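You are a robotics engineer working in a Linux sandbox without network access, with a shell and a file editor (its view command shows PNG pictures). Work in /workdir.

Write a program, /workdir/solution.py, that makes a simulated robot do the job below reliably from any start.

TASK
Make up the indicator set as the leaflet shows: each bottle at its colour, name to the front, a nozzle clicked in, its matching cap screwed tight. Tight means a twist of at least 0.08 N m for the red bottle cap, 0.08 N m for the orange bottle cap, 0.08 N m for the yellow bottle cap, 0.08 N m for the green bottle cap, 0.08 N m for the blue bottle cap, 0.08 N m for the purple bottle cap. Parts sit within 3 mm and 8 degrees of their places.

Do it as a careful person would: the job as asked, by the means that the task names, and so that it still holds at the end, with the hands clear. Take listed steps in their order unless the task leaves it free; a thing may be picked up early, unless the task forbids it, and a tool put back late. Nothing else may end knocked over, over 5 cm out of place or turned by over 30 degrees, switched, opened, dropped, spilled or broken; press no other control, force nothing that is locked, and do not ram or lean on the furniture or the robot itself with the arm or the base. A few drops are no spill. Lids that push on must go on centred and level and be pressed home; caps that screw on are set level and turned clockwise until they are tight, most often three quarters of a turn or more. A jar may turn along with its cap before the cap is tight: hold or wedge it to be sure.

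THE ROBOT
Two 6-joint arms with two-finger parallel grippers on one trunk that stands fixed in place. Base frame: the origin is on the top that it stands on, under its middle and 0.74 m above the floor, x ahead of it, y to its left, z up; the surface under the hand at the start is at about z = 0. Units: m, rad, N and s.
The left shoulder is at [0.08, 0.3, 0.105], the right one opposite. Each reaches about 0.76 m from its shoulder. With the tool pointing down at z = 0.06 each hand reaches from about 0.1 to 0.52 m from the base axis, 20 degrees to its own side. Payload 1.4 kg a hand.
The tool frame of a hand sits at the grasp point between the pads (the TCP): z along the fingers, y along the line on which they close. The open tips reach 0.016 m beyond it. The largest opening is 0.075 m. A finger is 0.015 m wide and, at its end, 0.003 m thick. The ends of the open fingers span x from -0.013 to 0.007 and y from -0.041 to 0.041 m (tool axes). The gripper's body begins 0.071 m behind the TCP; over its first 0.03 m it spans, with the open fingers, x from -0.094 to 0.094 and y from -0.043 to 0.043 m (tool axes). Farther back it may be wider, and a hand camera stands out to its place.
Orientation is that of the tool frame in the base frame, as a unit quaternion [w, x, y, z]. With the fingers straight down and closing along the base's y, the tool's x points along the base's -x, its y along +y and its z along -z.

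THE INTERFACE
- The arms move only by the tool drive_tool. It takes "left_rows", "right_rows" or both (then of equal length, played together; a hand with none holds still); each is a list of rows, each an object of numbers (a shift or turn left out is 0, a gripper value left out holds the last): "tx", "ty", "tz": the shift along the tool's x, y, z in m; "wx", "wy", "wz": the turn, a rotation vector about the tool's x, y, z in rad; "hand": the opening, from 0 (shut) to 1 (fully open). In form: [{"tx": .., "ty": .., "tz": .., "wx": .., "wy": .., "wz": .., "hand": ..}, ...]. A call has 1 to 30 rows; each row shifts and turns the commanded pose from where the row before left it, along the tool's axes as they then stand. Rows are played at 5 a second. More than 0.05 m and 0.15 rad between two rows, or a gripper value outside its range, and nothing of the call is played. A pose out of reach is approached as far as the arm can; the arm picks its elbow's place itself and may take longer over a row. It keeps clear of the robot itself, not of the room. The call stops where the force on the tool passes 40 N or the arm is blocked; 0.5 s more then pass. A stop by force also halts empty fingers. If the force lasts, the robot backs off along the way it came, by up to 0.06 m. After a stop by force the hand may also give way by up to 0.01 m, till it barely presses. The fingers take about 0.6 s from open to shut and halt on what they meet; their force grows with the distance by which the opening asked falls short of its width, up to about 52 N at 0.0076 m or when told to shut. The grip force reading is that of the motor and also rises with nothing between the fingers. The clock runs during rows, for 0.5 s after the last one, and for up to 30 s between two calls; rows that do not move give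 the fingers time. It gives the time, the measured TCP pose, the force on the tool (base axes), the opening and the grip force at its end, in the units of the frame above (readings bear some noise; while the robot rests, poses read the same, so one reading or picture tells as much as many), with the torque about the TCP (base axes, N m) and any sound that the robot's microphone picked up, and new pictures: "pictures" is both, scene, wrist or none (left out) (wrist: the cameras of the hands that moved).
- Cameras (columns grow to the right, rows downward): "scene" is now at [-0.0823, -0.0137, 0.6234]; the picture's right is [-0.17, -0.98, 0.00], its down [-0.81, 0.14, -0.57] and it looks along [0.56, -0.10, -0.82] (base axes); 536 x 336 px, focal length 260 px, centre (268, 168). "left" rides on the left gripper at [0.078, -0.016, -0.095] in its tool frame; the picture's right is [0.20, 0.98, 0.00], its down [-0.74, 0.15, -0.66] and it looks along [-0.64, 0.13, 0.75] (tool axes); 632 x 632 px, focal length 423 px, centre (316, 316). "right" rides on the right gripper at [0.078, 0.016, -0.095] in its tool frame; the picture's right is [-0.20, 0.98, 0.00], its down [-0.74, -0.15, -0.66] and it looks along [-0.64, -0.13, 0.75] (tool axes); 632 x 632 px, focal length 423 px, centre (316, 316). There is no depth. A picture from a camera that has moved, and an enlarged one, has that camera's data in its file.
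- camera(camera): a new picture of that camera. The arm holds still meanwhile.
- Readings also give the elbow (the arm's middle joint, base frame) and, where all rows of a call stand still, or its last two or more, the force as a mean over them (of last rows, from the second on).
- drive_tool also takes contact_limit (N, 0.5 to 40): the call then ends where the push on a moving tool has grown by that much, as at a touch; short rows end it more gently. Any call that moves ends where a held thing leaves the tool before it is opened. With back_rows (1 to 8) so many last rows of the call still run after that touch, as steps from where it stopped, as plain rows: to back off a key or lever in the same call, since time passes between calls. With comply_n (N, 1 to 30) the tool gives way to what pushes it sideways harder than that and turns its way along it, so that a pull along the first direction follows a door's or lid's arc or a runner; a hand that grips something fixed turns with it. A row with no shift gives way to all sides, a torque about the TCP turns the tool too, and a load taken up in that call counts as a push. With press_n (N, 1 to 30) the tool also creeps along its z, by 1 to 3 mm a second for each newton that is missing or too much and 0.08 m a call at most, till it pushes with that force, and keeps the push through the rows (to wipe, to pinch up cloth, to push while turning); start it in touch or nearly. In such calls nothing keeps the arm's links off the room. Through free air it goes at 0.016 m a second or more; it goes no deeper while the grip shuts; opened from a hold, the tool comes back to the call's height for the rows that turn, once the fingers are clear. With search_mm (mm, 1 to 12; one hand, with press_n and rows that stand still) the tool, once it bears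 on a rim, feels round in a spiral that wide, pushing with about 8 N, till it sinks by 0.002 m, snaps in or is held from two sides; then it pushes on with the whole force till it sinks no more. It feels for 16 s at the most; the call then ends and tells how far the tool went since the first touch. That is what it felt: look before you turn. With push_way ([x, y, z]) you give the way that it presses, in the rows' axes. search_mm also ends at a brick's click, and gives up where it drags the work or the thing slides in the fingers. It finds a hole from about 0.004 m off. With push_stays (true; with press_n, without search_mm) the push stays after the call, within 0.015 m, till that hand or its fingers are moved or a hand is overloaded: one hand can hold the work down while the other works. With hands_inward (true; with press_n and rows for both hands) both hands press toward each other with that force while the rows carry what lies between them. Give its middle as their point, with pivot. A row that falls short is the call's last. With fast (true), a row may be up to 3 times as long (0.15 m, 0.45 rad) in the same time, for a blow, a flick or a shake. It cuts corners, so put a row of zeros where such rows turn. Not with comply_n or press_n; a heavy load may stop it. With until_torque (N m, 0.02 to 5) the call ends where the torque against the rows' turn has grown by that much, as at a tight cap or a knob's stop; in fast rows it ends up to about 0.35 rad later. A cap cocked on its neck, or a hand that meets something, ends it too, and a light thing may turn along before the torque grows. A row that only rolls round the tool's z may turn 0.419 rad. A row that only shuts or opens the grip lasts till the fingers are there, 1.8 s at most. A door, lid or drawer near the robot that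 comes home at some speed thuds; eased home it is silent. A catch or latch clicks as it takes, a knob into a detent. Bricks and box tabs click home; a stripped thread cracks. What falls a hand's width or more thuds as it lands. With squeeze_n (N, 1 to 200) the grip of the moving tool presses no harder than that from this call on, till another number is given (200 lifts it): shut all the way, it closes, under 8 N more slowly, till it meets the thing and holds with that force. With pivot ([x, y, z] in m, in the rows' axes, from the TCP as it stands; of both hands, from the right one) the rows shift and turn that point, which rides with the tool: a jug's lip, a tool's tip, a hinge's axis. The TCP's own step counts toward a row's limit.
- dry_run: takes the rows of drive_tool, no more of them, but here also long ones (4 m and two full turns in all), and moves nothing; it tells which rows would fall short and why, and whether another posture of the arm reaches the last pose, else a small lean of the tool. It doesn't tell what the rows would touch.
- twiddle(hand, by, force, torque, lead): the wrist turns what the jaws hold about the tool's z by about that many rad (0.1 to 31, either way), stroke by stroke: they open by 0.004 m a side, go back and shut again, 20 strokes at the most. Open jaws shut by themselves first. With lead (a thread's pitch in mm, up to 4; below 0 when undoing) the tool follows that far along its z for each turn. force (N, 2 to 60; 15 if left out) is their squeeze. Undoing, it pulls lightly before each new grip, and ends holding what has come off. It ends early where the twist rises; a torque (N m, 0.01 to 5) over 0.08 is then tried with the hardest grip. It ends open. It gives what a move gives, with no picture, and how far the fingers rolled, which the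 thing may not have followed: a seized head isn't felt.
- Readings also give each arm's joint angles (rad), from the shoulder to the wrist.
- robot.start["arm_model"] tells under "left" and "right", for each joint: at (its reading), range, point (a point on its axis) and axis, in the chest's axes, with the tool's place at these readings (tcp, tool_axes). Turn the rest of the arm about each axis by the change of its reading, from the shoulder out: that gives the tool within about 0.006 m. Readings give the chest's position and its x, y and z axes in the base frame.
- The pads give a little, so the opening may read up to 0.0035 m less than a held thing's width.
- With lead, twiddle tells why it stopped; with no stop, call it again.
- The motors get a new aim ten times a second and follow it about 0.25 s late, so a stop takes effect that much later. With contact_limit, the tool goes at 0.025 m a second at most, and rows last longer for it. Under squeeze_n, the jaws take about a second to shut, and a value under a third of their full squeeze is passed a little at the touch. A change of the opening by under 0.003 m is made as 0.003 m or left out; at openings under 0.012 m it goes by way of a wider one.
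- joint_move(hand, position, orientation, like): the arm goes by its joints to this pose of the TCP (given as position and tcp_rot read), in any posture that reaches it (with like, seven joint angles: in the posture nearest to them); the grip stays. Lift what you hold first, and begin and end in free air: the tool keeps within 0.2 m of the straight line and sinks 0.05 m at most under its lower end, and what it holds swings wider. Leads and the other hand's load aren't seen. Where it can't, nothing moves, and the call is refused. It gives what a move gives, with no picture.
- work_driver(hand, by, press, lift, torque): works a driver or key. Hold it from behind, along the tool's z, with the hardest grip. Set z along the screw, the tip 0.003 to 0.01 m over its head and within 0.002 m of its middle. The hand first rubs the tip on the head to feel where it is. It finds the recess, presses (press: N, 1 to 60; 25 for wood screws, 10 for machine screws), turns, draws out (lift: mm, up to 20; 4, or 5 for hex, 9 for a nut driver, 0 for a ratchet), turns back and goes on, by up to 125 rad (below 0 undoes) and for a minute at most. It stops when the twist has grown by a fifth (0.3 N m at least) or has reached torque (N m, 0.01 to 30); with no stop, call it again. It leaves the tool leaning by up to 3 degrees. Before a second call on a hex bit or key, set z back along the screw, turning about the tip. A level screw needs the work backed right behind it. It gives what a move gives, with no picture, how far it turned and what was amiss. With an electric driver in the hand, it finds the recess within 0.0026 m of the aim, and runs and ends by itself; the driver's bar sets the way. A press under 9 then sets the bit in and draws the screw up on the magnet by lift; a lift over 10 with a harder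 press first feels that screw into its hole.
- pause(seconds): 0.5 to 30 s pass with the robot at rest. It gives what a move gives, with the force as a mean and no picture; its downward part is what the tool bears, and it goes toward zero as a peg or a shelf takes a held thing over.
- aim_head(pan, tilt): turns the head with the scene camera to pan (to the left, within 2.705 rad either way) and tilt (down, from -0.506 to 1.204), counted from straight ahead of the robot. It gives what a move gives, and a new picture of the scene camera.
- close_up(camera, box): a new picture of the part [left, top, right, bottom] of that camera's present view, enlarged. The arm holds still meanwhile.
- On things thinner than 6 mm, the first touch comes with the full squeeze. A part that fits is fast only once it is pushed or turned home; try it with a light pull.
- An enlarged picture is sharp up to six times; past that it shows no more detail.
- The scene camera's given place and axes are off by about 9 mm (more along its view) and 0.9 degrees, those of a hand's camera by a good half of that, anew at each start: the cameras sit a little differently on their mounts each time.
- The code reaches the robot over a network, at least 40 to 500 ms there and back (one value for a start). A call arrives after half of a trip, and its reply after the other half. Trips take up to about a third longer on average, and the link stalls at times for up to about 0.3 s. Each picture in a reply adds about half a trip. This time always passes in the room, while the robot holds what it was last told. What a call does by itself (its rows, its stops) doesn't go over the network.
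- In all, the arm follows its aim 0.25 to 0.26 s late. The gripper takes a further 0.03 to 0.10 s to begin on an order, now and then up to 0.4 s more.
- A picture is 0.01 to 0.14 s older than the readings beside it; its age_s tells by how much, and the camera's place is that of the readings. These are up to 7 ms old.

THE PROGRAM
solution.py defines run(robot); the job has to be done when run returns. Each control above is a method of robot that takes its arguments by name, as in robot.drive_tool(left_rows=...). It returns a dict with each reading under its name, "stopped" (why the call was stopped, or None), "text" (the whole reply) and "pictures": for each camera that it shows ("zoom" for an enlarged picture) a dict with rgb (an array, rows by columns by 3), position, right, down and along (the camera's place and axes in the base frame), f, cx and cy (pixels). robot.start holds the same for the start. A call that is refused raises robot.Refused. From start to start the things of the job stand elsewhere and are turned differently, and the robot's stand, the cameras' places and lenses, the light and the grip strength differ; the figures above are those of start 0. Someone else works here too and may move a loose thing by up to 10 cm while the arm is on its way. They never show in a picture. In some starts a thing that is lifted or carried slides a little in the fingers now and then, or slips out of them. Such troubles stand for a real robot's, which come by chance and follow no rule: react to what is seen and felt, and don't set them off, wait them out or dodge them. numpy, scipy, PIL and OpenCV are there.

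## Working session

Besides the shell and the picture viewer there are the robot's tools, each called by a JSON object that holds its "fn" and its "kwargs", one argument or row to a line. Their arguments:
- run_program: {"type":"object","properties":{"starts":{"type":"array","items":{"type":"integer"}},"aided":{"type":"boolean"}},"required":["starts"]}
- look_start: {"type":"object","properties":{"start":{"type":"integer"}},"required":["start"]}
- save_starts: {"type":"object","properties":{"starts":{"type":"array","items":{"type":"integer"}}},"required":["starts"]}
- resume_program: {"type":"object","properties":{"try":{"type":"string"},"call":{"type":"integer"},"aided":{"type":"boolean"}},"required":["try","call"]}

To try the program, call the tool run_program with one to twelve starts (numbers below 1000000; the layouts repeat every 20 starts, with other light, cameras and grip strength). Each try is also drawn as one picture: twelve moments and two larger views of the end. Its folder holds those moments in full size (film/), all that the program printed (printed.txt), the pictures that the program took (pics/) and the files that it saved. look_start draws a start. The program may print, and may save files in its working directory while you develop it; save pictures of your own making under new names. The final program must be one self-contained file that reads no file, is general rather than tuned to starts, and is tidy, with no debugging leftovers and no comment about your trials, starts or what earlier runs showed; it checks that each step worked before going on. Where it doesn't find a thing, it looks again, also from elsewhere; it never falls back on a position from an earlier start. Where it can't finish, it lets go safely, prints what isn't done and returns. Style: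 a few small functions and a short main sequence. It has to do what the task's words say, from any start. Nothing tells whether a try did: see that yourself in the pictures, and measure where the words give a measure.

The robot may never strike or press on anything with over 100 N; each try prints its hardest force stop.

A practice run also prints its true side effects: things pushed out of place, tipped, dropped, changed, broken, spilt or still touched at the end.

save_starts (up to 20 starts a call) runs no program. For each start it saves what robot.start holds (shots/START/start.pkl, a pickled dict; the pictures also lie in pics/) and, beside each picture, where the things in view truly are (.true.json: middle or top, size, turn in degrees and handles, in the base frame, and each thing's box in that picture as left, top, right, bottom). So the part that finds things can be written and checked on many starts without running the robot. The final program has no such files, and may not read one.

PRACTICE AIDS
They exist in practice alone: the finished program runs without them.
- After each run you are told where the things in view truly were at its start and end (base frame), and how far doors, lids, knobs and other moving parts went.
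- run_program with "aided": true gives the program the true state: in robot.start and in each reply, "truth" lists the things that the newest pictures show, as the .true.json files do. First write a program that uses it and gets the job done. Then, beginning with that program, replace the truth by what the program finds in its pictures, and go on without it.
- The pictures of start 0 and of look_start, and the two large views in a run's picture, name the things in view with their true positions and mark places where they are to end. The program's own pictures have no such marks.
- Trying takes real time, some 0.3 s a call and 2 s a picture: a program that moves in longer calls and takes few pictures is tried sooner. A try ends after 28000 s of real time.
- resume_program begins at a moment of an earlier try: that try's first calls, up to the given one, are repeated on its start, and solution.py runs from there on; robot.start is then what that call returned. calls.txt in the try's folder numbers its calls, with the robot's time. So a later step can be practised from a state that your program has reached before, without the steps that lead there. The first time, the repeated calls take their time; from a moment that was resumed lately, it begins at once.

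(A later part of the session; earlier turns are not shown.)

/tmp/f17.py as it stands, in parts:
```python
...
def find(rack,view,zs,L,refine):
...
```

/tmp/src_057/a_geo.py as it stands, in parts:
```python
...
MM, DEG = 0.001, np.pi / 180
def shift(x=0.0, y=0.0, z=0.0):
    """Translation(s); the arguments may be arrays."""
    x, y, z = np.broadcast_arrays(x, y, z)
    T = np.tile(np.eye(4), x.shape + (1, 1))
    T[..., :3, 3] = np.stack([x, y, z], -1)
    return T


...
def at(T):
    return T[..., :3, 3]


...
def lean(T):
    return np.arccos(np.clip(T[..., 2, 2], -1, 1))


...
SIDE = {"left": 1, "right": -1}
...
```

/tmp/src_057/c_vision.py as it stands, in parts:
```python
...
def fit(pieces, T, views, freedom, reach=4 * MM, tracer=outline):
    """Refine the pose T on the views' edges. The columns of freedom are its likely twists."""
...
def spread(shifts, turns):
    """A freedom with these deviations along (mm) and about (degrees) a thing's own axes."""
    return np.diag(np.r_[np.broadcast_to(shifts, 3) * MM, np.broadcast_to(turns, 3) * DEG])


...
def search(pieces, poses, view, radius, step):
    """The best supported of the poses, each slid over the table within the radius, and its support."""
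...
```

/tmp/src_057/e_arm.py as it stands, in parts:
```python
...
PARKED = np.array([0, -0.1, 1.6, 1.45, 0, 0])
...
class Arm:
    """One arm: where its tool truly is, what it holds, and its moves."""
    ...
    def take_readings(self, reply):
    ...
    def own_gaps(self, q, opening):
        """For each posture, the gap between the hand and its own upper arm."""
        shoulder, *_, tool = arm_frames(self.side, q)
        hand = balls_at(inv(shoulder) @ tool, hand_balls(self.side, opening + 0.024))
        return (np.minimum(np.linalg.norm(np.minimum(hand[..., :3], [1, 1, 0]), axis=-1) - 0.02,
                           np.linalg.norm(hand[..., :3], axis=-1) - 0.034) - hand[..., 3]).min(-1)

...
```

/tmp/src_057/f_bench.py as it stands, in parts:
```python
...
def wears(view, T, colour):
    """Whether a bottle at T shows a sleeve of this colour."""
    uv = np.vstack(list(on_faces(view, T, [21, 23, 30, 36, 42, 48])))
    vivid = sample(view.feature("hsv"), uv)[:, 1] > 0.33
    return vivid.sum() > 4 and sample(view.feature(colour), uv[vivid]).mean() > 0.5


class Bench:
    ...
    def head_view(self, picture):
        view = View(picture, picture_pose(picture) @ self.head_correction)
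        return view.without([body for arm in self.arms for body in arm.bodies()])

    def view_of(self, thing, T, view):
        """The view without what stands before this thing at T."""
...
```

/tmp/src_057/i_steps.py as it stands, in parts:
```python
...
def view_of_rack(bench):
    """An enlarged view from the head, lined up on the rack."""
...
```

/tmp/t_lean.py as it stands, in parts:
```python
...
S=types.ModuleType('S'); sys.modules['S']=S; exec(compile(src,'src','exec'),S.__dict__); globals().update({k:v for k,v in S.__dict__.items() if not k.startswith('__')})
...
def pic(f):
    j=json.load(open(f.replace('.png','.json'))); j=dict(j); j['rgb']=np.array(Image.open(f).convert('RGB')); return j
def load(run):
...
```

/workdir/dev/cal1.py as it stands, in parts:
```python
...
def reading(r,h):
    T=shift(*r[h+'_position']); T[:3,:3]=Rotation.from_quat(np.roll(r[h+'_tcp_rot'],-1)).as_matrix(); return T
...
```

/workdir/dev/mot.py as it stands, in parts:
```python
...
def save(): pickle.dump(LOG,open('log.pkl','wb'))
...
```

```bash
cd /workdir && grep -l "would meet" runs/0[345]*/* 2>/dev/null | head; cat dev/lg.sh; cat dev/build.sh; cat src/a_geo.py | sed -n 1,140p
```

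```text
runs/031_start80/replies.pkl
runs/031_start96/replies.pkl
runs/045_start120/replies.pkl
runs/045_start136/replies.pkl
runs/049_start156/replies.pkl
#!/bin/sh
# lg.sh run from to [keep]
f=$(ls -d /workdir/runs/$1* | head -1)/log.txt
awk -v a=$2 -v b=$3 '{n=substr($0,2,4)+0} /^\[/{p=(n>=a&&n<=b)} p' $f | grep -v -E "${4:-calib|travel|settle|observe| lower$| bring$| release$}" | sed -E 's/^\[ *([0-9]+) +([0-9.]+) +[0-9]+\] +/\1 /; s/stopped in row/row/; s/\((left|right) hand\): //; s/the force on the tool changed.*\{/TOUCH {/; s/drive_tool //; s/call //; s/the (left|right) tool went since the first touch/went/; s/, .stops so far.: [0-9]+//; s/stop:  \{\}//; s/contact_limit/cl/' | cut -c1-${W:-220}
#!/bin/sh
# build.sh [experiment file]
cd /workdir; cat src/*.py dev/hooks.py $1 > solution.py; python3 -m py_compile solution.py && wc -l solution.py
"""Make up the indicator set: bottles into the rack, nozzles into the bottles, caps screwed on.

Poses are 4x4 matrices in the base frame. A part's frame has its origin under its middle and z along
its axis; a bottle's name faces its -x. The parts' outlines are fitted to the camera pictures, the arms
are calibrated on the rack, and every grip and every fitting is checked before the next step.
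"""
import copy
import itertools
from contextlib import suppress
from dataclasses import dataclass, field

import cv2
import numpy as np
from scipy.optimize import least_squares, linear_sum_assignment
from scipy.spatial.transform import Rotation

# ---------------------------------------------------------------- geometry

X, Y, Z = np.eye(3)
MM, DEG = 0.001, np.pi / 180


def shift(x=0.0, y=0.0, z=0.0):
    """Translation(s); the arguments may be arrays."""
    x, y, z = np.broadcast_arrays(x, y, z)
    T = np.tile(np.eye(4), x.shape + (1, 1))
    T[..., :3, 3] = np.stack([x, y, z], -1)
    return T


def turn(axis, angle):
    """Rotation(s) about the coordinate axis 0, 1 or 2."""
    T = np.tile(np.eye(4), np.shape(angle) + (1, 1))
    i, j = (axis + 1) % 3, (axis + 2) % 3
    T[..., i, i] = T[..., j, j] = np.cos(angle)
    T[..., j, i], T[..., i, j] = np.sin(angle), -np.sin(angle)
    return T


def twist(d):
    """The pose of a shift d[:3] with a rotation vector d[3:]."""
    T = shift(*d[:3])
    T[:3, :3] = cv2.Rodrigues(np.array(d[3:6], float))[0]
    return T


def untwist(T):
    return np.concatenate([T[..., :3, 3], Rotation.from_matrix(T[..., :3, :3]).as_rotvec()], -1)


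def apply(T, points):
    return points @ np.swapaxes(T[..., :3, :3], -1, -2) + T[..., None, :3, 3]


def unit(v):
    return v / (np.linalg.norm(v, axis=-1, keepdims=True) + 1e-12)


def ramp(value, low, high):
    return np.clip((value - low) / (high - low), 0, 1)


def at(T):
    return T[..., :3, 3]


def apart(A, B):
    return np.linalg.norm(at(A) - at(B), axis=-1)


def lean(T):
    return np.arccos(np.clip(T[..., 2, 2], -1, 1))


def heading(v):
    return np.arctan2(v[..., 1], v[..., 0])


inv = np.linalg.inv
DOWN = turn(1, np.pi)

# ---------------------------------------------------------------- arm kinematics

SIDE = {"left": 1, "right": -1}
UPPER_ARM, FOREARM, FOREARM_BEND, WRIST = 0.264, 0.2522, 0.2404, 0.074
SHOULDER, HAND = shift(0.02, 0, 0.105), shift(0.044, 0, 0.1663)
JOINT_LOW = np.array([-1.9, -1.2, 0.3, -1.535, -1.3, -2.059])
JOINT_HIGH = np.array([1.9, 1.9, 3.0, 1.535, 1.3, 2.059])


def arm_base(side):
    return shift(0.06, 0.3 * SIDE[side])


def arm_frames(side, q):
    """Frames of shoulder, elbow, wrist, hand and TCP for joint angles q (..., 6)."""
    shoulder = arm_base(side) @ turn(2, q[..., 0]) @ SHOULDER @ turn(1, q[..., 1])
    elbow = shoulder @ shift(z=UPPER_ARM) @ turn(1, q[..., 2] - FOREARM_BEND)
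    wrist = elbow @ shift(z=FOREARM) @ turn(1, q[..., 3] + FOREARM_BEND)
    hand = wrist @ shift(z=WRIST) @ turn(0, q[..., 4]) @ turn(2, q[..., 5])
    return shoulder, elbow, wrist, hand, hand @ HAND


def forward(side, q):
    return arm_frames(side, q)[-1]


def inverse(side, T):
    """Joint angles for TCP poses; NaN out of reach."""
    hand = inv(arm_base(side)) @ T @ inv(HAND)
    yaw = heading(at(hand))
    hand = inv(SHOULDER) @ turn(2, -yaw) @ hand
    pitch = np.arctan2(hand[..., 0, 2], hand[..., 2, 2]) % (2 * np.pi)
    swing = -np.arcsin(np.clip(hand[..., 1, 2], -1, 1))
    roll = heading((turn(0, -swing) @ turn(1, -pitch) @ hand)[..., :3, 0])
    r, z = hand[..., 0, 3] - WRIST * np.sin(pitch), hand[..., 2, 3] - WRIST * np.cos(pitch)
    cosine = (r * r + z * z - UPPER_ARM ** 2 - FOREARM ** 2) / (2 * UPPER_ARM * FOREARM)
    bend = np.arccos(np.where(abs(cosine) < 1, cosine, np.nan))
    upper = np.arctan2(r, z) - np.arctan2(FOREARM * np.sin(bend), UPPER_ARM + FOREARM * cosine)
    elbow = bend + FOREARM_BEND
    return np.stack([yaw, upper, elbow, pitch - upper - elbow, swing, roll], -1)


def joint_room(q):
    """The angle left to the nearest joint limit."""
    return np.nan_to_num(np.minimum(q - JOINT_LOW, JOINT_HIGH - q).min(-1), nan=-1)
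```

```bash
cd /workdir && cat > /tmp/t_body.py <<'E'
import sys; sys.path.insert(0,'/tmp')
from t_lean import *
import pickle
np.set_printoptions(precision=3)
for run in ['031_start80','031_start96','045_start120','045_start136','049_start156']:
    R=pickle.load(open(f'/workdir/runs/{run}/replies.pkl','rb'))
    for n,r in enumerate(R):
        s=str(r)
        if "would meet" in s:
            rep=[x for x in (r if isinstance(r,(tuple,list)) else [r]) if isinstance(x,dict) and 'text' in x][0]
            i=rep['text'].find('would meet')
            print(run,n,rep['text'][max(0,i-120):i+120].replace('\n',' | '))
            for side in SIDE:
                a=Arm(None,side); a.take_readings(rep)
                if a.reading[2,3]<0.2 or abs(a.q-PARKED).max()>0.2: print('   ',side,a.q,at(a.reading),'open %.3f'%a.opening,'own %.4f'%a.own_gaps(a.q[None],a.opening)[0])
E
python3 /tmp/t_body.py 2>&1 | head -70
```

```text
Traceback (most recent call last):
  File "/tmp/t_body.py", line 10, in <module>
    rep=[x for x in (r if isinstance(r,(tuple,list)) else [r]) if isinstance(x,dict) and 'text' in x][0]
        ~~~~~~~~~~~~~~~~~~~~~~~~~~~~~~~~~~~~~~~~~~~~~~~~~~~~~~~~~~~~~~~~~~~~~~~~~~~~~~~~~~~~~~~~~~~~~^^^
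IndexError: list index out of range
```

```bash
cd /workdir && cat > /tmp/t_tip.py <<'E'
import sys; sys.path.insert(0,'/tmp')
from t_lean import *
import glob
runs=sorted(x.split('/')[-1] for x in glob.glob('/workdir/runs/05[67]_*'))
b,z=load('057_start178')
print([f.split('/')[-1] for f in z])
for f in z[12:]:
    p=pic(f); print(f.split('/')[-1], p['rgb'].shape)
    S.zoom_on=lambda bench,c: bench.head_view(pic(f))
    for t in b.nozzles+b.caps: t.pose=None
    try:
        view=view_of_rack(b)
    except Exception as e:
        print(e); continue
    out=[]
    for bt in b.bottles:
        v,pieces=b.view_of(bt,bt.pose,view),bt.pieces(True)
        T,_=search(pieces,shift(z=np.arange(0,11,2)*MM)@bt.pose,v,0,2*MM)
        fd=fit(pieces,T,[v],spread([0.8,0.8,3],[3,3,3]),3*MM)
        out.append('%.2f/%.2f/%.0f/%.0f/%d'%(fd.score,fd.shown,lean(fd.pose)/DEG,(at(fd.pose)-at(bt.pose))[2]*1e3,wears(view,bt.pose,bt.colour)))
    print(out)
E
python3 /tmp/t_tip.py
```

```text
['008_zoom.png', '009_zoom.png', '011_zoom.png', '012_zoom.png', '013_zoom.png', '015_zoom.png', '056_zoom.png', '057_zoom.png', '059_zoom.png', '060_zoom.png', '061_zoom.png', '062_zoom.png', '246_zoom.png', '304_zoom.png', '305_zoom.png', '306_zoom.png', '307_zoom.png', '466_zoom.png', '509_zoom.png', '552_zoom.png', '595_zoom.png', '635_zoom.png', '950_zoom.png', '998_zoom.png', '1042_zoom.png', '1089_zoom.png', '1128_zoom.png', '1170_zoom.png', '1171_zoom.png']
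246_zoom.png (336, 536, 3)
['0.97/1.00/0/2/1', '0.97/1.00/0/2/1', '0.98/1.00/0/1/1', '0.93/1.00/0/1/1', '0.91/1.00/0/2/1', '0.98/1.00/0/2/1']
304_zoom.png (336, 536, 3)
['0.14/1.00/0/-0/1', '0.91/1.00/0/1/1', '1.00/1.00/0/1/1', '0.97/1.00/0/1/1', '0.91/1.00/0/2/1', '0.97/1.00/0/2/1']
305_zoom.png (336, 536, 3)
['0.07/1.00/0/-0/1', '0.75/0.32/1/0/0', '0.00/0.00/0/0/0', '0.00/0.00/0/0/0', '0.00/0.00/0/0/0', '0.00/0.00/0/0/0']
306_zoom.png (336, 536, 3)
['0.07/1.00/1/4/1', '0.93/1.00/0/1/1', '0.98/1.00/0/1/1', '0.91/1.00/0/0/1', '0.89/1.00/0/2/1', '0.98/0.83/0/2/1']
307_zoom.png (336, 536, 3)
['0.07/0.85/1/10/0', '0.85/0.51/1/4/0', '0.00/0.00/0/0/0', '0.00/0.00/0/0/0', '0.00/0.00/0/0/0', '0.00/0.00/0/0/0']
466_zoom.png (336, 536, 3)
['0.09/1.00/1/-0/1', '0.78/1.00/0/0/1', '0.84/1.00/0/0/1', '0.85/1.00/0/2/1', '0.78/1.00/0/1/1', '0.84/1.00/0/2/1']
509_zoom.png (336, 536, 3)
['0.07/1.00/0/-0/1', '0.77/1.00/1/0/1', '0.84/1.00/0/0/1', '0.85/1.00/0/2/1', '0.78/1.00/0/1/1', '0.86/1.00/0/2/1']
552_zoom.png (336, 536, 3)
['0.08/1.00/1/-0/1', '0.78/1.00/1/1/1', '0.86/1.00/0/0/1', '0.86/1.00/0/2/1', '0.78/1.00/0/1/1', '0.84/1.00/0/2/1']
595_zoom.png (336, 536, 3)
['0.15/1.00/0/0/1', '0.85/1.00/1/1/1', '0.84/1.00/0/0/1', '0.87/1.00/0/2/1', '0.76/1.00/0/1/1', '0.86/1.00/0/2/1']
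635_zoom.png (336, 536, 3)
['0.13/1.00/0/-0/1', '0.76/1.00/0/1/1', '0.84/1.00/0/0/1', '0.87/1.00/0/2/1', '0.78/1.00/0/1/1', '0.84/1.00/0/2/1']
950_zoom.png (336, 536, 3)
['0.16/1.00/0/-0/1', '0.68/1.00/0/1/1', '0.81/1.00/0/1/1', '0.73/1.00/0/2/1', '0.71/1.00/0/2/1', '0.75/1.00/0/2/1']
998_zoom.png (336, 536, 3)
['0.07/1.00/0/-0/1', '0.68/1.00/1/1/1', '0.81/1.00/0/1/1', '0.72/1.00/0/2/1', '0.72/1.00/0/2/1', '0.75/1.00/0/1/1']
1042_zoom.png (336, 536, 3)
['0.07/1.00/0/-0/1', '0.69/1.00/1/1/1', '0.81/1.00/0/1/1', '0.74/1.00/0/2/1', '0.70/1.00/0/2/1', '0.75/1.00/0/2/1']
1089_zoom.png (336, 536, 3)
['0.07/1.00/0/-0/1', '0.73/1.00/1/1/1', '0.81/1.00/0/1/1', '0.72/1.00/0/2/1', '0.74/1.00/0/2/1', '0.75/1.00/0/2/1']
1128_zoom.png (336, 536, 3)
['0.11/1.00/0/0/1', '0.71/1.00/1/1/1', '0.83/1.00/0/1/1', '0.72/1.00/0/2/1', '0.70/1.00/0/2/1', '0.76/1.00/0/2/1']
1170_zoom.png (336, 536, 3)
['0.11/1.00/0/-0/1', '0.67/1.00/1/1/1', '0.81/1.00/0/1/1', '0.72/1.00/0/2/1', '0.70/1.00/0/2/1', '0.75/1.00/0/2/1']
1171_zoom.png (336, 536, 3)
['0.10/1.00/0/0/1', '0.71/1.00/1/1/1', '0.83/1.00/0/1/1', '0.72/1.00/0/2/1', '0.69/1.00/0/2/1', '0.75/1.00/0/2/1']
```

```bash
cd /workdir && cat > /tmp/t_body.py <<'E'
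import sys; sys.path.insert(0,'/tmp')
from t_lean import *
import pickle
np.set_printoptions(precision=3)
def dicts(x):
    if isinstance(x,dict):
        if 'text' in x: yield x
        else:
            for v in x.values(): yield from dicts(v)
    elif isinstance(x,(list,tuple)):
        for v in x: yield from dicts(v)
for run in ['031_start80','031_start96','045_start120','045_start136','049_start156']:
    R=pickle.load(open(f'/workdir/runs/{run}/replies.pkl','rb'))
    if run.endswith('80'): print(type(R), str(R[5])[:600])
    L=list(dicts(R))
    if not L:
        L=[]
    for n,rep in enumerate(L):
        if "would meet" in rep['text']:
            i=rep['text'].find('would meet')
            print(run,n,rep['text'][max(0,i-120):i+120].replace('\n',' | '))
            for side in SIDE:
                a=Arm(None,side); a.take_readings(rep)
                if a.reading[2,3]<0.2 or abs(a.q-PARKED).max()>0.2: print('   ',side,a.q,at(a.reading),'open %.3f'%a.opening,'own %.4f'%a.own_gaps(a.q[None],a.opening)[0])
E
python3 /tmp/t_body.py 2>&1 | head -70
```

```text
Traceback (most recent call last):
  File "/tmp/t_body.py", line 14, in <module>
    if run.endswith('80'): print(type(R), str(R[5])[:600])
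                                              ~^^^
IndexError: tuple index out of range
```

```bash
cd /workdir && python3 - <<'E'
from PIL import Image
fs=['246_zoom','466_zoom']
import glob
L=sorted(glob.glob('runs/057_start178/pics/2[5-9]*_left.png')+glob.glob('runs/057_start178/pics/2[5-9]*_right.png'))
print(L)
ims=[Image.open(f'runs/057_start178/pics/{f}.png').convert('RGB').resize((804,504)) for f in fs]
W=Image.new('RGB',(1608,504+2*400))
for i,m in enumerate(ims): W.paste(m,(804*i,0))
for i,f in enumerate(L[:8]): W.paste(Image.open(f).convert('RGB').resize((400,400)),(402*(i%4),504+400*(i//4)))
W.save('/tmp/m178.png')
E
```

```text
['runs/057_start178/pics/261_left.png', 'runs/057_start178/pics/273_left.png', 'runs/057_start178/pics/281_left.png', 'runs/057_start178/pics/292_left.png', 'runs/057_start178/pics/299_left.png']
```

View /tmp/m178.png

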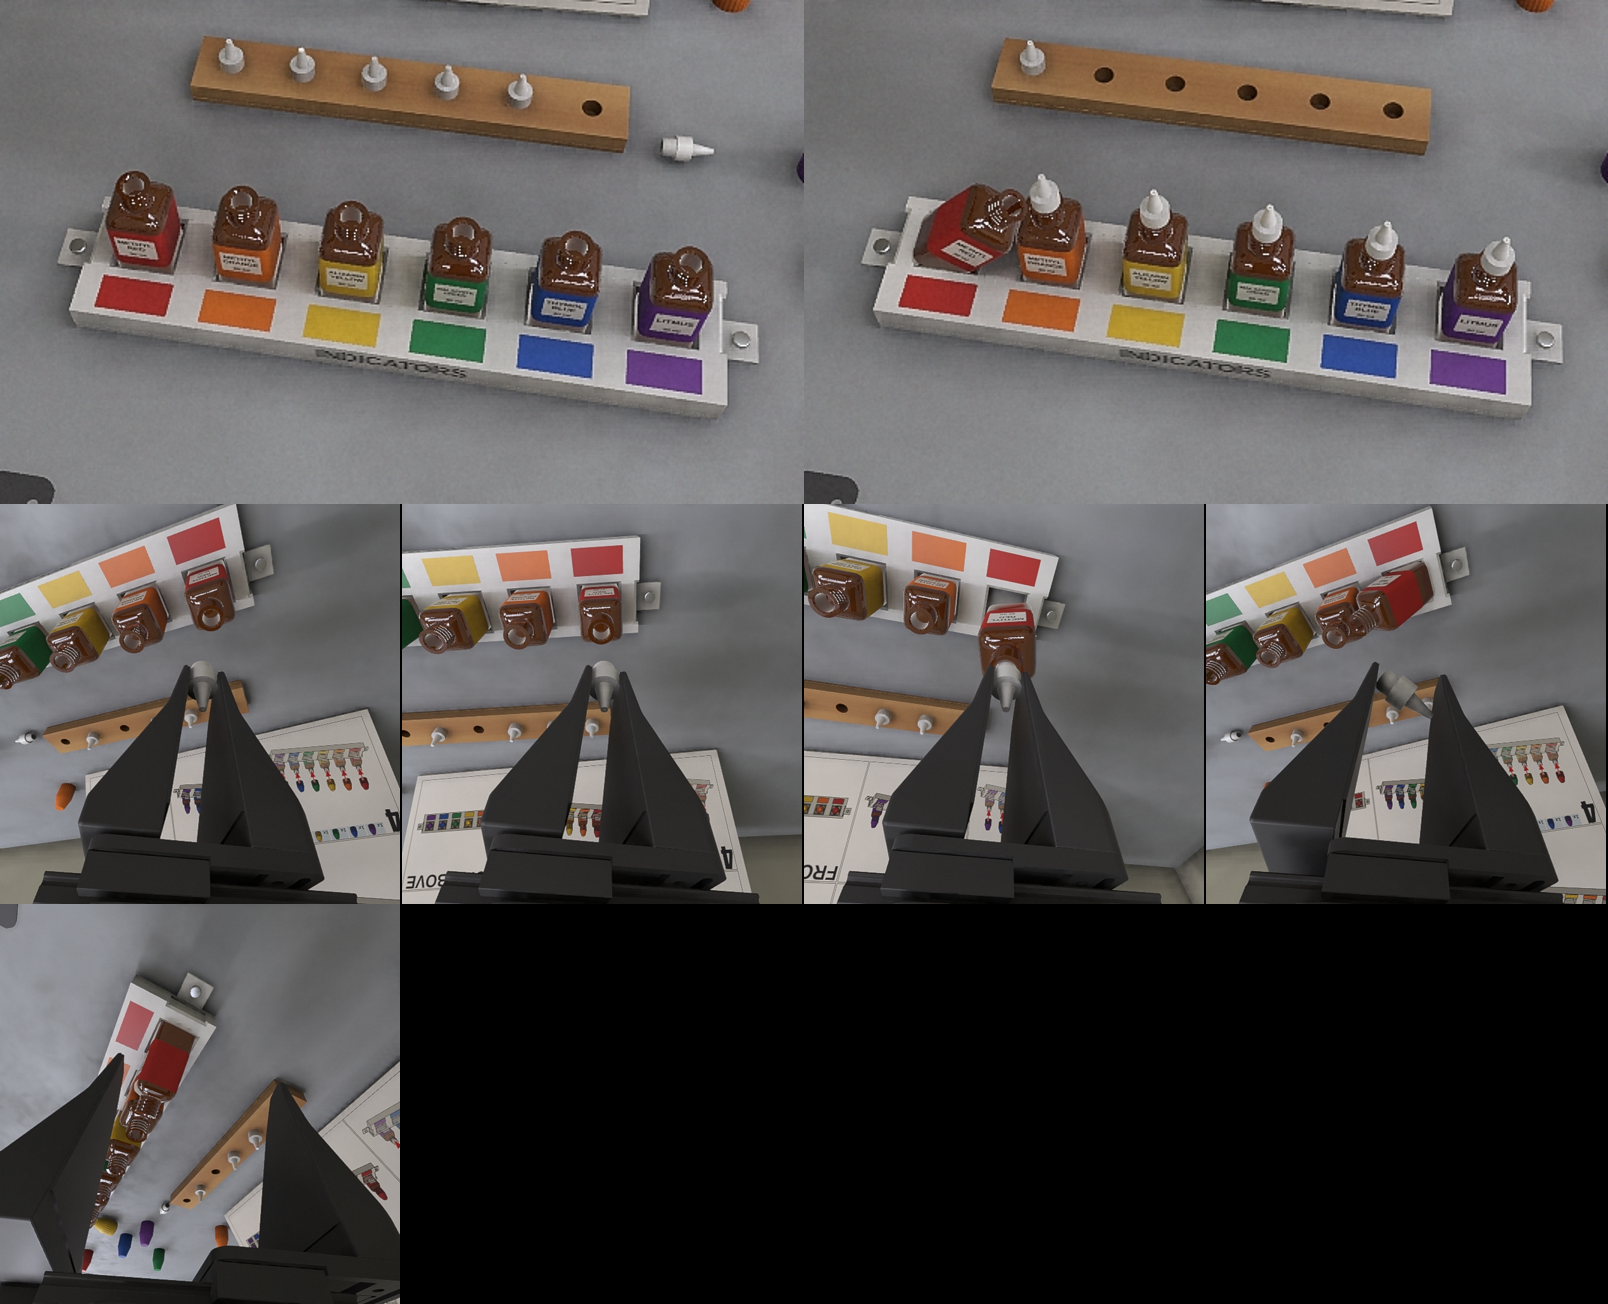

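```bash
cd /workdir && cat > /tmp/t_body.py <<'E'
import sys; sys.path.insert(0,'/tmp')
from t_lean import *
import pickle
np.set_printoptions(precision=3)
def dicts(x):
    if isinstance(x,dict):
        if 'text' in x: yield x
        else:
            for v in x.values(): yield from dicts(v)
    elif isinstance(x,(list,tuple)):
        for v in x: yield from dicts(v)
for run in ['031_start80','031_start96','045_start120','045_start136','049_start156']:
    R=pickle.load(open(f'/workdir/runs/{run}/replies.pkl','rb'))
    L=list(dicts(R))
    print(run,len(L))
    for n,rep in enumerate(L):
        if "would meet" in rep['text']:
            i=rep['text'].find('would meet')
            print(run,n,rep['text'][max(0,i-120):i+120].replace('\n',' | '))
            for side in SIDE:
                a=Arm(None,side); a.take_readings(rep)
                if a.reading[2,3]<0.2 or abs(a.q-PARKED).max()>0.2: print('   ',side,a.q,at(a.reading),'open %.3f'%a.opening,'own %.4f'%a.own_gaps(a.q[None],a.opening)[0])
E
python3 /tmp/t_body.py 2>&1 | head -70
```

```text
031_start80 910
031_start80 750 ight_elbow: [0.0479, -0.2922, 0.367] | right hand out of reach, approached as far as the arm can: row 17 (row 17: the arm would meet the robot's body; short by 0.002 m and 0.07 rad) | right joints allow a turn about the tool's z of: [0.0, -0.17
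    right [-0.63  -0.129  2.271  1.458 -0.121  0.181] [ 0.141 -0.325  0.09 ] open 0.033 own 0.0157
031_start80 751 ] | right_elbow: [0.0491, -0.292, 0.367] | right hand out of reach, approached as far as the arm can: row 1 (row 1: the arm would meet the robot's body; short by 0.009 m and 0.0 rad) | right joints allow a turn about the tool's z of: [0.0, -0.175
    right [-0.629 -0.128  2.271  1.462 -0.12   0.189] [ 0.141 -0.324  0.091] open 0.033 own 0.0145
031_start96 826
031_start96 641  | right_elbow: [-0.0509, -0.3379, 0.33] | right hand out of reach, approached as far as the arm can: row 1 (row 1: the arm would meet the robot's body; short by 0.003 m and 0.052 rad) | right joints allow a turn about the tool's z of: [1.92, 0.0
    right [ 0.33  -0.547  2.352  1.199  0.025  0.107] [ 0.178 -0.259  0.088] open 0.041 own 0.0079
031_start96 642  | right_elbow: [-0.0509, -0.3379, 0.33] | right hand out of reach, approached as far as the arm can: row 1 (row 1: the arm would meet the robot's body; short by 0.003 m and 0.035 rad) | right joints allow a turn about the tool's z of: [1.92, 0.0
    right [ 0.33  -0.547  2.352  1.199  0.025  0.107] [ 0.178 -0.259  0.088] open 0.041 own 0.0079
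031_start96 648  | right_elbow: [-0.05, -0.3371, 0.3309] | right hand out of reach, approached as far as the arm can: row 1 (row 1: the arm would meet the robot's body; short by 0.003 m and 0.035 rad) | right joints allow a turn about the tool's z of: [1.92, 0.0
    right [ 0.322 -0.541  2.354  1.192  0.033  0.099] [ 0.179 -0.261  0.087] open 0.041 own 0.0069
031_start96 649 ight_elbow: [-0.0511, -0.3379, 0.3309] | right hand out of reach, approached as far as the arm can: row 1 (row 1: the arm would meet the robot's body; short by 0.003 m and 0.035 rad) | right joints allow a turn about the tool's z of: [1.92, 0.0
    right [ 0.332 -0.545  2.353  1.194  0.035  0.096] [ 0.179 -0.261  0.087] open 0.041 own 0.0067
031_start96 658  | right_elbow: [-0.0512, -0.338, 0.331] | right hand out of reach, approached as far as the arm can: row 1 (row 1: the arm would meet the robot's body; short by 0.003 m and 0.035 rad) | right joints allow a turn about the tool's z of: [1.92, 0.0
    right [ 0.33  -0.545  2.352  1.19   0.022  0.102] [ 0.179 -0.258  0.088] open 0.041 own 0.0081
045_start120 856
045_start120 557 ] | right_elbow: [0.054, -0.295, 0.3678] | right hand out of reach, approached as far as the arm can: row 6 (row 6: the arm would meet the robot's body; short by 0.003 m and 0.052 rad) | right joints allow a turn about the tool's z of: [0.0, -0.3
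    right [-0.716 -0.103  2.286  1.451 -0.105  0.283] [ 0.138 -0.329  0.086] open 0.033 own 0.0120
045_start120 558 ] | right_elbow: [0.054, -0.295, 0.3678] | right hand out of reach, approached as far as the arm can: row 1 (row 1: the arm would meet the robot's body; short by 0.01 m and 0.0 rad) | right joints allow a turn about the tool's z of: [0.0, -0.349]
    right [-0.719 -0.102  2.287  1.451 -0.106  0.282] [ 0.138 -0.329  0.086] open 0.033 own 0.0120
045_start136 886
045_start136 635 right_elbow: [-0.0519, -0.338, 0.3301] | right hand out of reach, approached as far as the arm can: row 1 (row 1: the arm would meet the robot's body; short by 0.003 m and 0.035 rad) | right joints allow a turn about the tool's z of: [1.745, 0.
    right [ 0.329 -0.553  2.355  1.19   0.012  0.101] [ 0.178 -0.257  0.088] open 0.041 own 0.0078
049_start156 779
049_start156 696 ] | right_elbow: [-0.052, -0.34, 0.3302] | right hand out of reach, approached as far as the arm can: row 1 (row 1: the arm would meet the robot's body; short by 0.003 m and 0.0 rad) | right joints allow a turn about the tool's z of: [1.92, 0.0] | 
    right [ 0.346 -0.553  2.326  1.215  0.022  0.068] [ 0.179 -0.258  0.095] open 0.040 own 0.0086
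049_start156 716 ] | right_elbow: [-0.0519, -0.338, 0.33] | right hand out of reach, approached as far as the arm can: row 1 (row 1: the arm would meet the robot's body; short by 0.003 m and 0.035 rad) | right joints allow a turn about the tool's z of: [1.92, 0.0
    right [ 0.328 -0.551  2.352  1.193  0.026  0.099] [ 0.179 -0.259  0.088] open 0.041 own 0.0075
049_start156 717 ] | right_elbow: [-0.0519, -0.338, 0.33] | right hand out of reach, approached as far as the arm can: row 1 (row 1: the arm would meet the robot's body; short by 0.003 m and 0.035 rad) | right joints allow a turn about the tool's z of: [1.92, 0.0
    right [ 0.328 -0.551  2.352  1.193  0.026  0.099] [ 0.179 -0.259  0.088] open 0.041 own 0.0076
```

```bash
cd /workdir && grep -h "search_mm" runs/04[5-9]*/log.txt | grep "'press_n': 25\|press_n=25\|press_n.: 25" | head -5 | cut -c1-700; echo; grep -h "search_mm" runs/049*/log.txt | head -12 | cut -c1-600; cat dev/hooks.py
```

```text
[ 319  687.0  1069]     call drive_tool right {'search_mm': 4, 'press_n': 25} tool (230.8,-12.8,106.1 h165 l178.1) w13.6 F [0.3, -1.3, 8.4] g 31.9 stop:  {'the right tool went since the first touch': [0.0003, 0.0002, 0.0]}
[ 328  704.6  1099]     call drive_tool right {'search_mm': 7, 'press_n': 25} tool (228.9,-13.6,99.8 h165 l176.2) w13.6 F [0.1, 0.4, 0.9] g 32.6 stop: stopped in row 2 (right hand): it sank and bears again, or is held from two {'the right tool went since the first touch': [-0.0013, -0.0015, -0.0055], 'heard': 'snap'}
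[ 352  745.5  1157]     call drive_tool right {'search_mm': 4, 'press_n': 25} tool (229.4,-70.6,99.8 h-150 l178.4) w13.6 F [0.9, 0.4, 1.1] g 32.5 stop: stopped in row 2 (right hand): it sank and bears again, or is held from two {'the right tool went since the first touch': [-0.0009, -0.0014, -0.0056], 'heard': 'snap'}
[ 372  780.8  1212]     call drive_tool right {'search_mm': 4, 'press_n': 25} tool (230.6,-128.3,99.7 h-135 l179.3) w13.6 F [-1.0, -0.2, 1.2] g 32.7 stop: stopped in row 2 (right hand): it sank and bears again, or is held from two {'the right tool went since the first touch': [-0.0008, -0.0013, -0.0058], 'heard': 'snap'}
[ 396  817.6  1264]     call drive_tool right {'search_mm': 4, 'press_n': 25} tool (230.9,-186.9,99.6 h-150 l179.4) w13.6 F [-0.5, 0.3, 1.0] g 32.2 stop: stopped in row 2 (right hand): it sank and bears again, or is held from two {'the right tool went since the first touch': [-0.0011, -0.0007, -0.0059], 'heard': 'snap'}

[ 148  415.8   763]     call drive_tool left {'search_mm': 4, 'press_n': 8} tool (224.7,-20.6,51.4 h178 l179.9) w31.5 F [0.9, 1.9, 7.8] g 24.9 stop:  {'the left tool went since the first touch': [0.0002, -0.0001, 0.0]}
[ 320  758.8  1204]     call drive_tool right {'search_mm': 4, 'press_n': 25} tool (226.5,-19.9,100.4 h164 l178.2) w13.7 F [0.3, -0.4, 1.6] g 29.9 stop: stopped in row 2 (right hand): it sank and bears again, or is held from two {'the right tool went since the first touch': [-0.0005, -0.0008, -0.006], 'heard': 'snap'}
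[ 340  799.3  1267]     call drive_tool right {'search_mm': 4, 'press_n': 25} tool (226.2,-78.3,99.7 h-166 l179.0) w13.7 F [0.7, 0.3, 1.1] g 32.2 stop: stopped in row 2 (right hand): it sank and bears again, or is held from two {'the right tool went since the first touch': [-0.0015, -0.0012, -0.0056], 'heard': 'snap'}
[ 361  837.8  1334]     call drive_tool right {'search_mm': 4, 'press_n': 25} tool (225.2,-137.4,99.8 h-136 l179.0) w13.7 F [0.6, -0.8, 1.5] g 32.2 stop: stopped in row 2 (right hand): it sank and bears again, or is held from two {'the right tool went since the first touch': [-0.0013, -0.0014, -0.0059], 'heard': 'snap'}
[ 380  883.1  1401]     call drive_tool right {'search_mm': 4, 'press_n': 25} tool (223.3,-193.9,99.5 h-151 l178.1) w13.7 F [-0.2, -0.3, 0.8] g 31.3 stop: stopped in row 2 (right hand): it sank and bears again, or is held from two {'the right tool went since the first touch': [-0.0019, 0.0001, -0.0056], 'heard': 'snap'}
[ 398  918.4  1447]     call drive_tool right {'search_mm': 4, 'press_n': 25} tool (223.8,-252.3,99.3 h-166 l179.6) w13.7 F [-0.1, 0.5, 0.5] g 32.3 stop: stopped in row 2 (right hand): it sank and bears again, or is held from two {'the right tool went since the first touch': [-0.0014, -0.0003, -0.006], 'heard': 'snap'}
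[ 419  955.0  1488]     call drive_tool right {'search_mm': 4, 'press_n': 25} tool (224.3,-310.4,99.5 h179 l179.4) w13.7 F [0.4, 0.2, 0.6] g 32.5 stop: stopped in row 2 (right hand): it sank and bears again, or is held from two {'the right tool went since the first touch': [-0.0011, -0.0002, -0.0059], 'heard': 'snap'}
[ 580 1330.0  1992]     call drive_tool right {'search_mm': 4, 'press_n': 5} tool (226.3,-193.4,98.8 h-151 l176.1) w23.7 F [-0.6, -1.0, 7.5] g 30.6 stop:  {'the right tool went since the first touch': [-0.0003, 0.0001, -0.0005]}
[ 589 1359.9  2055]     call drive_tool right {'search_mm': 7, 'press_n': 5} tool (223.7,-196.1,114.0 h179 l171.2) w23.7 F [3.3, 1.0, 6.4] g 30.6 stop:  {'the right tool went since the first touch': [-0.0029, -0.0022, 0.0003]}
[ 594 1387.0  2114]     call drive_tool right {'search_mm': 7, 'press_n': 5} tool (229.2,-196.6,111.5 h90 l166.0) w23.7 F [-1.4, -1.6, 6.1] g 30.5 stop:  {'the right tool went since the first touch': [0.003, 0.0006, -0.0013]}
[ 757 1765.1  2653]     call drive_tool right {'search_mm': 4, 'press_n': 5} tool (226.9,-135.3,99.1 h-165 l175.3) w23.7 F [-0.2, -1.6, 5.0] g 29.9 stop:  {'the right tool went since the first touch': [-0.0004, -0.0001, -0.0007]}
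[ 762 1790.5  2719]     call drive_tool right {'search_mm': 7, 'press_n': 5} tool (224.3,-139.2,114.5 h179 l173.2) w23.7 F [2.7, 0.3, 6.5] g 30.6 stop:  {'the right tool went since the first touch': [-0.0025, -0.0031, 0.0005]}


# ================= development hooks (not in the final program)
import pickle as _pk, time as _tm, traceback as _tb, functools as _ft, re as _re, os as _os
np.set_printoptions(precision=4, suppress=True, linewidth=200)
_S = dict(n=0, clock=0, replies=[], f=None, t0=_tm.time(), depth=0, bench=None)
def L(*a):
    if _S['f'] is None: _S['f'] = open(_os.environ.get('LOGTO', 'log.txt'), 'w')
    print(f"[{_S['n']:4d} {_S['clock']:6.1f} {_tm.time()-_S['t0']:5.0f}]", ' ' * _S['depth'], *a, file=_S['f'], flush=True)
def P(T):
    if T is None: return None
    return f"({T[0,3]*1e3:.1f},{T[1,3]*1e3:.1f},{T[2,3]*1e3:.1f} h{heading(T[:3,0 if lean(T)<0.8 or lean(T)>1.9 else 2])/DEG:.0f} l{lean(T)/DEG:.1f})"
def D(A, B):
    "B relative to A, world axes"
    return f"[{' '.join(f'{v:.1f}' for v in (at(B)-at(A))*1e3)} | {' '.join(f'{v:.1f}' for v in untwist(B@inv(A))[3:]/DEG)}]"
_call = Bench.call
def _logged_call(self, control, **a):
    _S['bench'] = self; _S['n'] += 1
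    r = _call(self, control, **a)
    _S['clock'] = r.get('clock', _S['clock'])
    _S['replies'].append((_S['n'], control, {k: v for k, v in a.items() if 'rows' not in k}, {**r, 'pictures': {c: {k: v for k, v in p.items() if k != 'rgb'} for c, p in r.get('pictures', {}).items()}}))
    side = next((s for s in SIDE if s + '_rows' in a or a.get('hand') == s), None)
    opts = {k: v for k, v in a.items() if 'rows' not in k and k != 'push_way'}
    if side and (opts.keys() - {'pictures'} or r['stopped'] or 'sound' in r['text']):
        arm = self.arms[side == 'right']
        L('call', control, side, opts, 'tool', P(arm.tool), 'w%.1f' % (arm.opening * 1e3), 'F', r[side + '_ft_force'], 'g', r[side + '_grip_force'], 'stop:', (r['stopped'] or '')[:75],
          {k: v for k, v in r.items() if not k.startswith(('left', 'right', 'chest', 'head', 'stopped')) and k not in ('text', 'pictures', 'truth', 'clock', 'stopped')})
    return r
Bench.call = _logged_call
def _wrap(owner, name, before=None, after=None, nest=False):
    g = globals(); f = getattr(owner, name) if owner else g.get(name)
    if f is None: return
    @_ft.wraps(f)
    def w(*a, **k):
        b = before(*a, **k) if before else None
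        _S['depth'] += nest
        try: r = f(*a, **k)
        except Failure as e:
            if nest: L('FAIL', name, e)
            raise
        finally: _S['depth'] -= nest
        if after: after(r, b, *a, **k)
        return r
    if owner: setattr(owner, name, w)
    else: g[name] = w
_wrap(Arm, 'calibrate', lambda s, T, c: s.tool, lambda r, b, s, T, c: L('calib', s.side, len(s.sightings), 'jump', D(b, T), 'resid', D(inv(s.correction) @ T, T), 'sd', (np.sqrt(np.diag(c)) / [MM, MM, MM, DEG, DEG, DEG]).round(2)))
_wrap(Arm, 'settle', lambda s, T, t: (_S['n'], s.tool), lambda r, b, s, T, t: L('settle', _S['n'] - b[0], D(T, b[1]), '->', D(T, s.tool)))
_wrap(Arm, 'travel', lambda s, q, o=None: (_S['n'], _tm.process_time()), lambda r, b, s, q, o=None: L('travel', s.side, _S['n'] - b[0], (q / DEG).round(), D(forward(s.side, q), s.reading), 'cpu %.1f' % (_tm.process_time() - b[1])))
_wrap(Bench, 'observe', lambda s, v: ({t: t.pose for t in s.loose()}, _tm.process_time()), lambda r, b, s, v: L('observe', 'cpu %.1f' % (_tm.process_time() - b[1]), '; '.join(f"{t} {'NEW ' + P(t.pose) if b[0][t] is None else '%.1f' % (apart(b[0][t], t.pose) * 1e3)}" for t in r), 'LOST', [str(t) for t in b[0] if t.pose is None and b[0][t] is not None]))
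_wrap(None, 'plan_carry', lambda *a, **k: _tm.process_time(), lambda r, b, bench, part, goal, detours=True: detours and L('plan', part, P(part.pose), part.faces.round(1), r.arm.side, 'cost %.2f' % r.cost, P(r.tool), 'spot', P(r.spot), 'cpu %.1f' % (_tm.process_time() - b)))
_wrap(None, 'measure_hold', lambda arm, v: arm.load.pose, lambda r, b, arm, v: L('hold', (untwist(inv(arm.tool) @ arm.load.pose @ inv(b) @ arm.tool) / [MM, MM, MM, DEG, DEG, DEG]).round(1), 'foot', D(b, arm.load.pose), 'score %.2f shown %.2f' % (_S['fit'].score, _S['fit'].shown)))
_wrap(None, 'fit_mount', None, lambda r, b, side, *a: L('mount', side, D(nominal_mount(side), r.pose), round(r.score, 2)))
for _n in ('get_ready', 'rack_bottle', 'fit_nozzle', 'screw_cap', 'pick', 'put_down', 'survey', 'bring', 'release', 'lower', 'read_name', 'draw_clear', 'recover', 'check_bottles', 'press_home', 'feel_in', 'take_hold', 'set_in'):
    _wrap(None, _n, (lambda n: lambda *a, **k: L(n, *[str(x) for x in a if isinstance(x, (int, Thing))]) if n not in ('survey', 'read_name') else None)(_n), None, True)
_wrap(None, 'stroke', None, lambda r, b, arm, tools: L('stroke', len(tools), r, D(tools[r[0]], arm.tool)))
_fit = fit
def fit(*a, **k):
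    _S['fit'] = r = _fit(*a, **k); return r
_wrap(None, 'rise_of', None, lambda r, b, bench, part, v: L('rise', part, r and round(r * 1e3, 1), D(part.pose, _S['fit'].pose), 'score %.2f shown %.2f' % (_S['fit'].score, _S['fit'].shown)))
_S['views'] = []
def _keep(view, bench, arm):
    things = [bench.rack, bench.leaflet, bench.block] + bench.parts
    _S['views'].append(dict(n=_S['n'], cam=arm.side if arm else 'zoom' if _S['n'] else 'scene', pose=view.pose, f=view.f, centre=view.centre, open=np.packbits(view.open > 0.5), shape=view.open.shape,
                            tool=arm and arm.tool, opening=arm and arm.opening, load=arm and arm.load and things.index(arm.load), things=[dict(t.__dict__) for t in things]))
_wrap(Arm, 'look', None, lambda v, b, s, *a, **k: _keep(v, s.bench, s))
_wrap(Bench, 'head_view', None, lambda v, b, s, p: _keep(v, s, None))
def snapshot(bench, name):
    if _os.environ.get('LOGTO'): return
    things = [bench.rack, bench.leaflet, bench.block] + bench.bottles + bench.caps + bench.nozzles
    _pk.dump(dict(things=[t.__dict__ for t in things], head=bench.head_correction, scene=bench.overview, n=_S['n'],
                  arms=[{**{k: v for k, v in a.__dict__.items() if k != 'bench'}, 'load': a.load and things.index(a.load)} for a in bench.arms]), open(f'snap_{name}.pkl', 'wb'))
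    L('SNAP', name)
def restore(robot, path):
    s = _pk.load(open(path, 'rb')); robot.start.setdefault('pictures', {})['scene'] = s['scene']; bench = Bench(robot)
    things = [bench.rack, bench.leaflet, bench.block] + bench.parts
    for t, d in zip(things, s['things']): t.__dict__.update(d)
    for a, d in zip(bench.arms, s['arms']):
        a.__dict__.update(d); a.load = a.load and things[a.load]; a.take_readings(robot.start)
    bench.head_correction = s['head']; _S['n'] = s['n']
    return bench
for _n in ('get_ready', 'rack_bottle', 'fit_nozzle', 'screw_cap'):
    _wrap(None, _n, None, (lambda n: lambda r, b, bench, *a: snapshot(bench, f"{n}{''.join(str(x) for x in a if isinstance(x, int))}"))(_n))
_run = run
def run(robot):
    _S['start'] = {**robot.start, 'pictures': {c: {k: v for k, v in p.items() if k != 'rgb'} for c, p in robot.start.get('pictures', {}).items()}}
    try: globals().get('experiment', _run)(robot)
    except Exception: L(_tb.format_exc()); print(_tb.format_exc()[-200:])
    finally:
        _pk.dump((_S['start'], _S['replies']), open('replies.pkl', 'wb')); _pk.dump(_S['views'], open('views.pkl', 'wb')); L('END')
        print('calls', _S['n'], 'clock', _S['clock'], 'real', round(_tm.time() - _S['t0']), 'cpu', round(_tm.process_time()))
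def restore_view(robot, run, n):
    import glob
    d = '/workdir/runs/' + run
    snaps = [(_pk.load(open(f, 'rb'))['n'], f) for f in glob.glob(d + '/snap_*.pkl')]
    bench = restore(robot, max(s for s in snaps if s[0] <= n)[1])
    rec = next(r for r in _pk.load(open(d + '/views.pkl', 'rb')) if r['n'] == n)
    for t, dd in zip([bench.rack, bench.leaflet, bench.block] + bench.parts, rec['things']): t.__dict__.update(dd)
    arm = bench.arms[rec['cam'] == 'right']; arm.correction = np.eye(4); arm.correction = rec['tool'] @ inv(arm.tool)
    if rec['load']: arm.load = bench.things[rec['load']]; arm.hold = inv(arm.tool) @ arm.load.pose; arm.shut = True
    _S['n'] = n
    return bench, arm
_wrap(None, 'way_for_block', None, lambda r, b, bench, part, riders: r is not None and L('block way', part, P(r), P(bench.block.pose)))
```

```bash
cd /workdir && python3 - <<'E'
import re,glob
rows=[];n=0
for f in sorted(glob.glob('runs/04[0-9]*/log.txt')+glob.glob('runs/03[0-9]*/log.txt')):
    L=[l for l in open(f) if "'search_mm'" in l and "'press_n': 25" in l]
    P=[]
    for l in L:
        m=re.search(r"^\[ *(\d+).*'search_mm': (\d+).*tool \(([-\d.]+),([-\d.]+),([-\d.]+) h\S+ l([\d.]+)\).*F (\[.*?\]).*stop: (.*?)\{",l)
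        w=re.search(r"first touch': (\[.*?\])",l)
        if m: P.append((int(m[1]),int(m[2]),float(m[3]),float(m[4]),float(m[5]),float(m[6]),m[7],m[8][30:70],w and w[1],'snap' in l))
    n+=len(P)
    for i,p in enumerate(P):
        if not p[-1]:
            later=[q for q in P[i:] if q[-1] and abs(q[3]-p[3])<20]
            d='dx %.1f dy %.1f dz %.1f'%(p[2]-later[0][2],p[3]-later[0][3],p[4]-later[0][4]) if later else 'none'
            print(f[5:-8],p[0],'r',p[1],'l',p[5],d,p[6],p[7],p[8])
print(n)
E
```

```text
031_start80 366 r 4 l 159.9 dx 2.7 dy 1.5 dz 4.6 [1.1, -4.8, 8.7]  [-0.0008, 0.0005, -0.0003]
031_start80 373 r 7 l 158.5 dx 7.4 dy -5.6 dz 4.0 [-0.4, -0.3, 7.8]  [0.0033, -0.0046, -0.0004]
031_start80 381 r 7 l 159.4 dx 6.4 dy -5.1 dz 3.7 [-1.7, -0.7, 6.9]  [0.0032, -0.0043, 0.0002]
031_start88 297 r 4 l 169.2 dx -0.6 dy 5.6 dz 6.6 [-1.2, -1.0, 7.1]  [0.0, 0.0014, -0.0001]
031_start96 283 r 4 l 179.2 dx -1.2 dy 1.0 dz 6.4 [0.9, -0.3, 9.3]  [0.0, -0.0002, 0.0]
045_start120 319 r 4 l 178.1 dx 1.9 dy 0.8 dz 6.3 [0.3, -1.3, 8.4]  [0.0003, 0.0002, 0.0]
045_start128 224 r 4 l 168.8 dx 0.3 dy 0.6 dz 6.1 [-1.0, -0.2, 6.9]  [0.0001, -0.0004, 0.0]
045_start128 235 r 7 l 166.3 dx 0.0 dy 2.8 dz 5.9 [0.3, -0.5, 8.1]  [-0.0012, 0.0006, 0.0001]
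045_start128 242 r 7 l 166.0 dx 0.1 dy 3.5 dz 6.0 [0.2, -1.3, 7.9]  [-0.0008, 0.0006, 0.0001]
045_start130 346 r 4 l 168.5 dx 2.6 dy -2.6 dz 7.3 [-0.4, 0.3, 10.5]  [-0.0001, -0.0001, -0.0003]
045_start131 243 r 4 l 169.0 dx 2.4 dy -4.2 dz 7.7 [0.1, 0.9, 8.1]  [-0.0002, -0.0002, -0.0002]
049_start142 413 r 4 l 163.0 dx 1.3 dy -5.3 dz 4.6 [0.6, 0.9, 7.6]  [-0.0031, -0.0035, -0.001]
049_start142 421 r 7 l 162.7 dx -1.8 dy -7.8 dz 2.9 [0.2, -0.9, 7.9]  [-0.0021, -0.0044, -0.0011]
049_start142 429 r 7 l 164.3 dx -1.4 dy -6.2 dz 2.9 [0.6, -1.7, 8.9]  [-0.0013, -0.0043, -0.001]
049_start143 302 r 4 l 179.6 dx -0.2 dy -1.8 dz 7.4 [0.1, 0.1, 9.5]  [-0.0001, 0.0001, -0.0001]
049_start145 273 r 4 l 165.2 none [0.6, -4.1, 11.0]  [-0.0003, -0.0004, -0.0026]
049_start146 260 r 4 l 158.0 dx 5.6 dy 5.6 dz 2.5 [0.7, 1.1, 9.9]  [0.0001, 0.0026, -0.0007]
049_start146 268 r 7 l 159.5 dx 2.9 dy -2.7 dz 3.5 [2.5, 2.4, 9.6]  [-0.0007, -0.0037, 0.0004]
049_start146 278 r 7 l 157.7 dx 7.2 dy -4.1 dz 2.7 [-0.1, 3.8, 10.3]  [0.0018, -0.0047, 0.0001]
049_start148 229 r 4 l 169.0 dx -0.5 dy -1.7 dz 7.2 [-0.4, 1.4, 7.7]  [0.0002, -0.0001, 0.0]
049_start150 336 r 4 l 175.3 none [0.9, -0.5, 8.6]  [0.0003, -0.0016, -0.0029]
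049_start151 305 r 4 l 169.8 dx 0.3 dy 0.7 dz 7.2 [-0.8, -0.4, 9.4]  [0.0002, 0.0, -0.0002]
049_start153 317 r 4 l 158.4 dx 2.2 dy -2.0 dz 3.4 [-1.2, -1.6, 8.1]  [0.0005, -0.0009, -0.0006]
049_start153 324 r 7 l 158.0 dx 5.9 dy -6.4 dz 3.0 [-1.3, -1.0, 7.2]  [0.0032, -0.0042, -0.0007]
049_start153 332 r 7 l 158.6 dx 3.9 dy -7.5 dz 2.3 [-0.6, 0.4, 6.5]  [0.0014, -0.005, -0.0011]
049_start159 352 r 4 l 177.1 dx 0.1 dy 0.9 dz 6.5 [0.4, -0.9, 8.0]  [0.0005, -0.0002, -0.0001]
198
```

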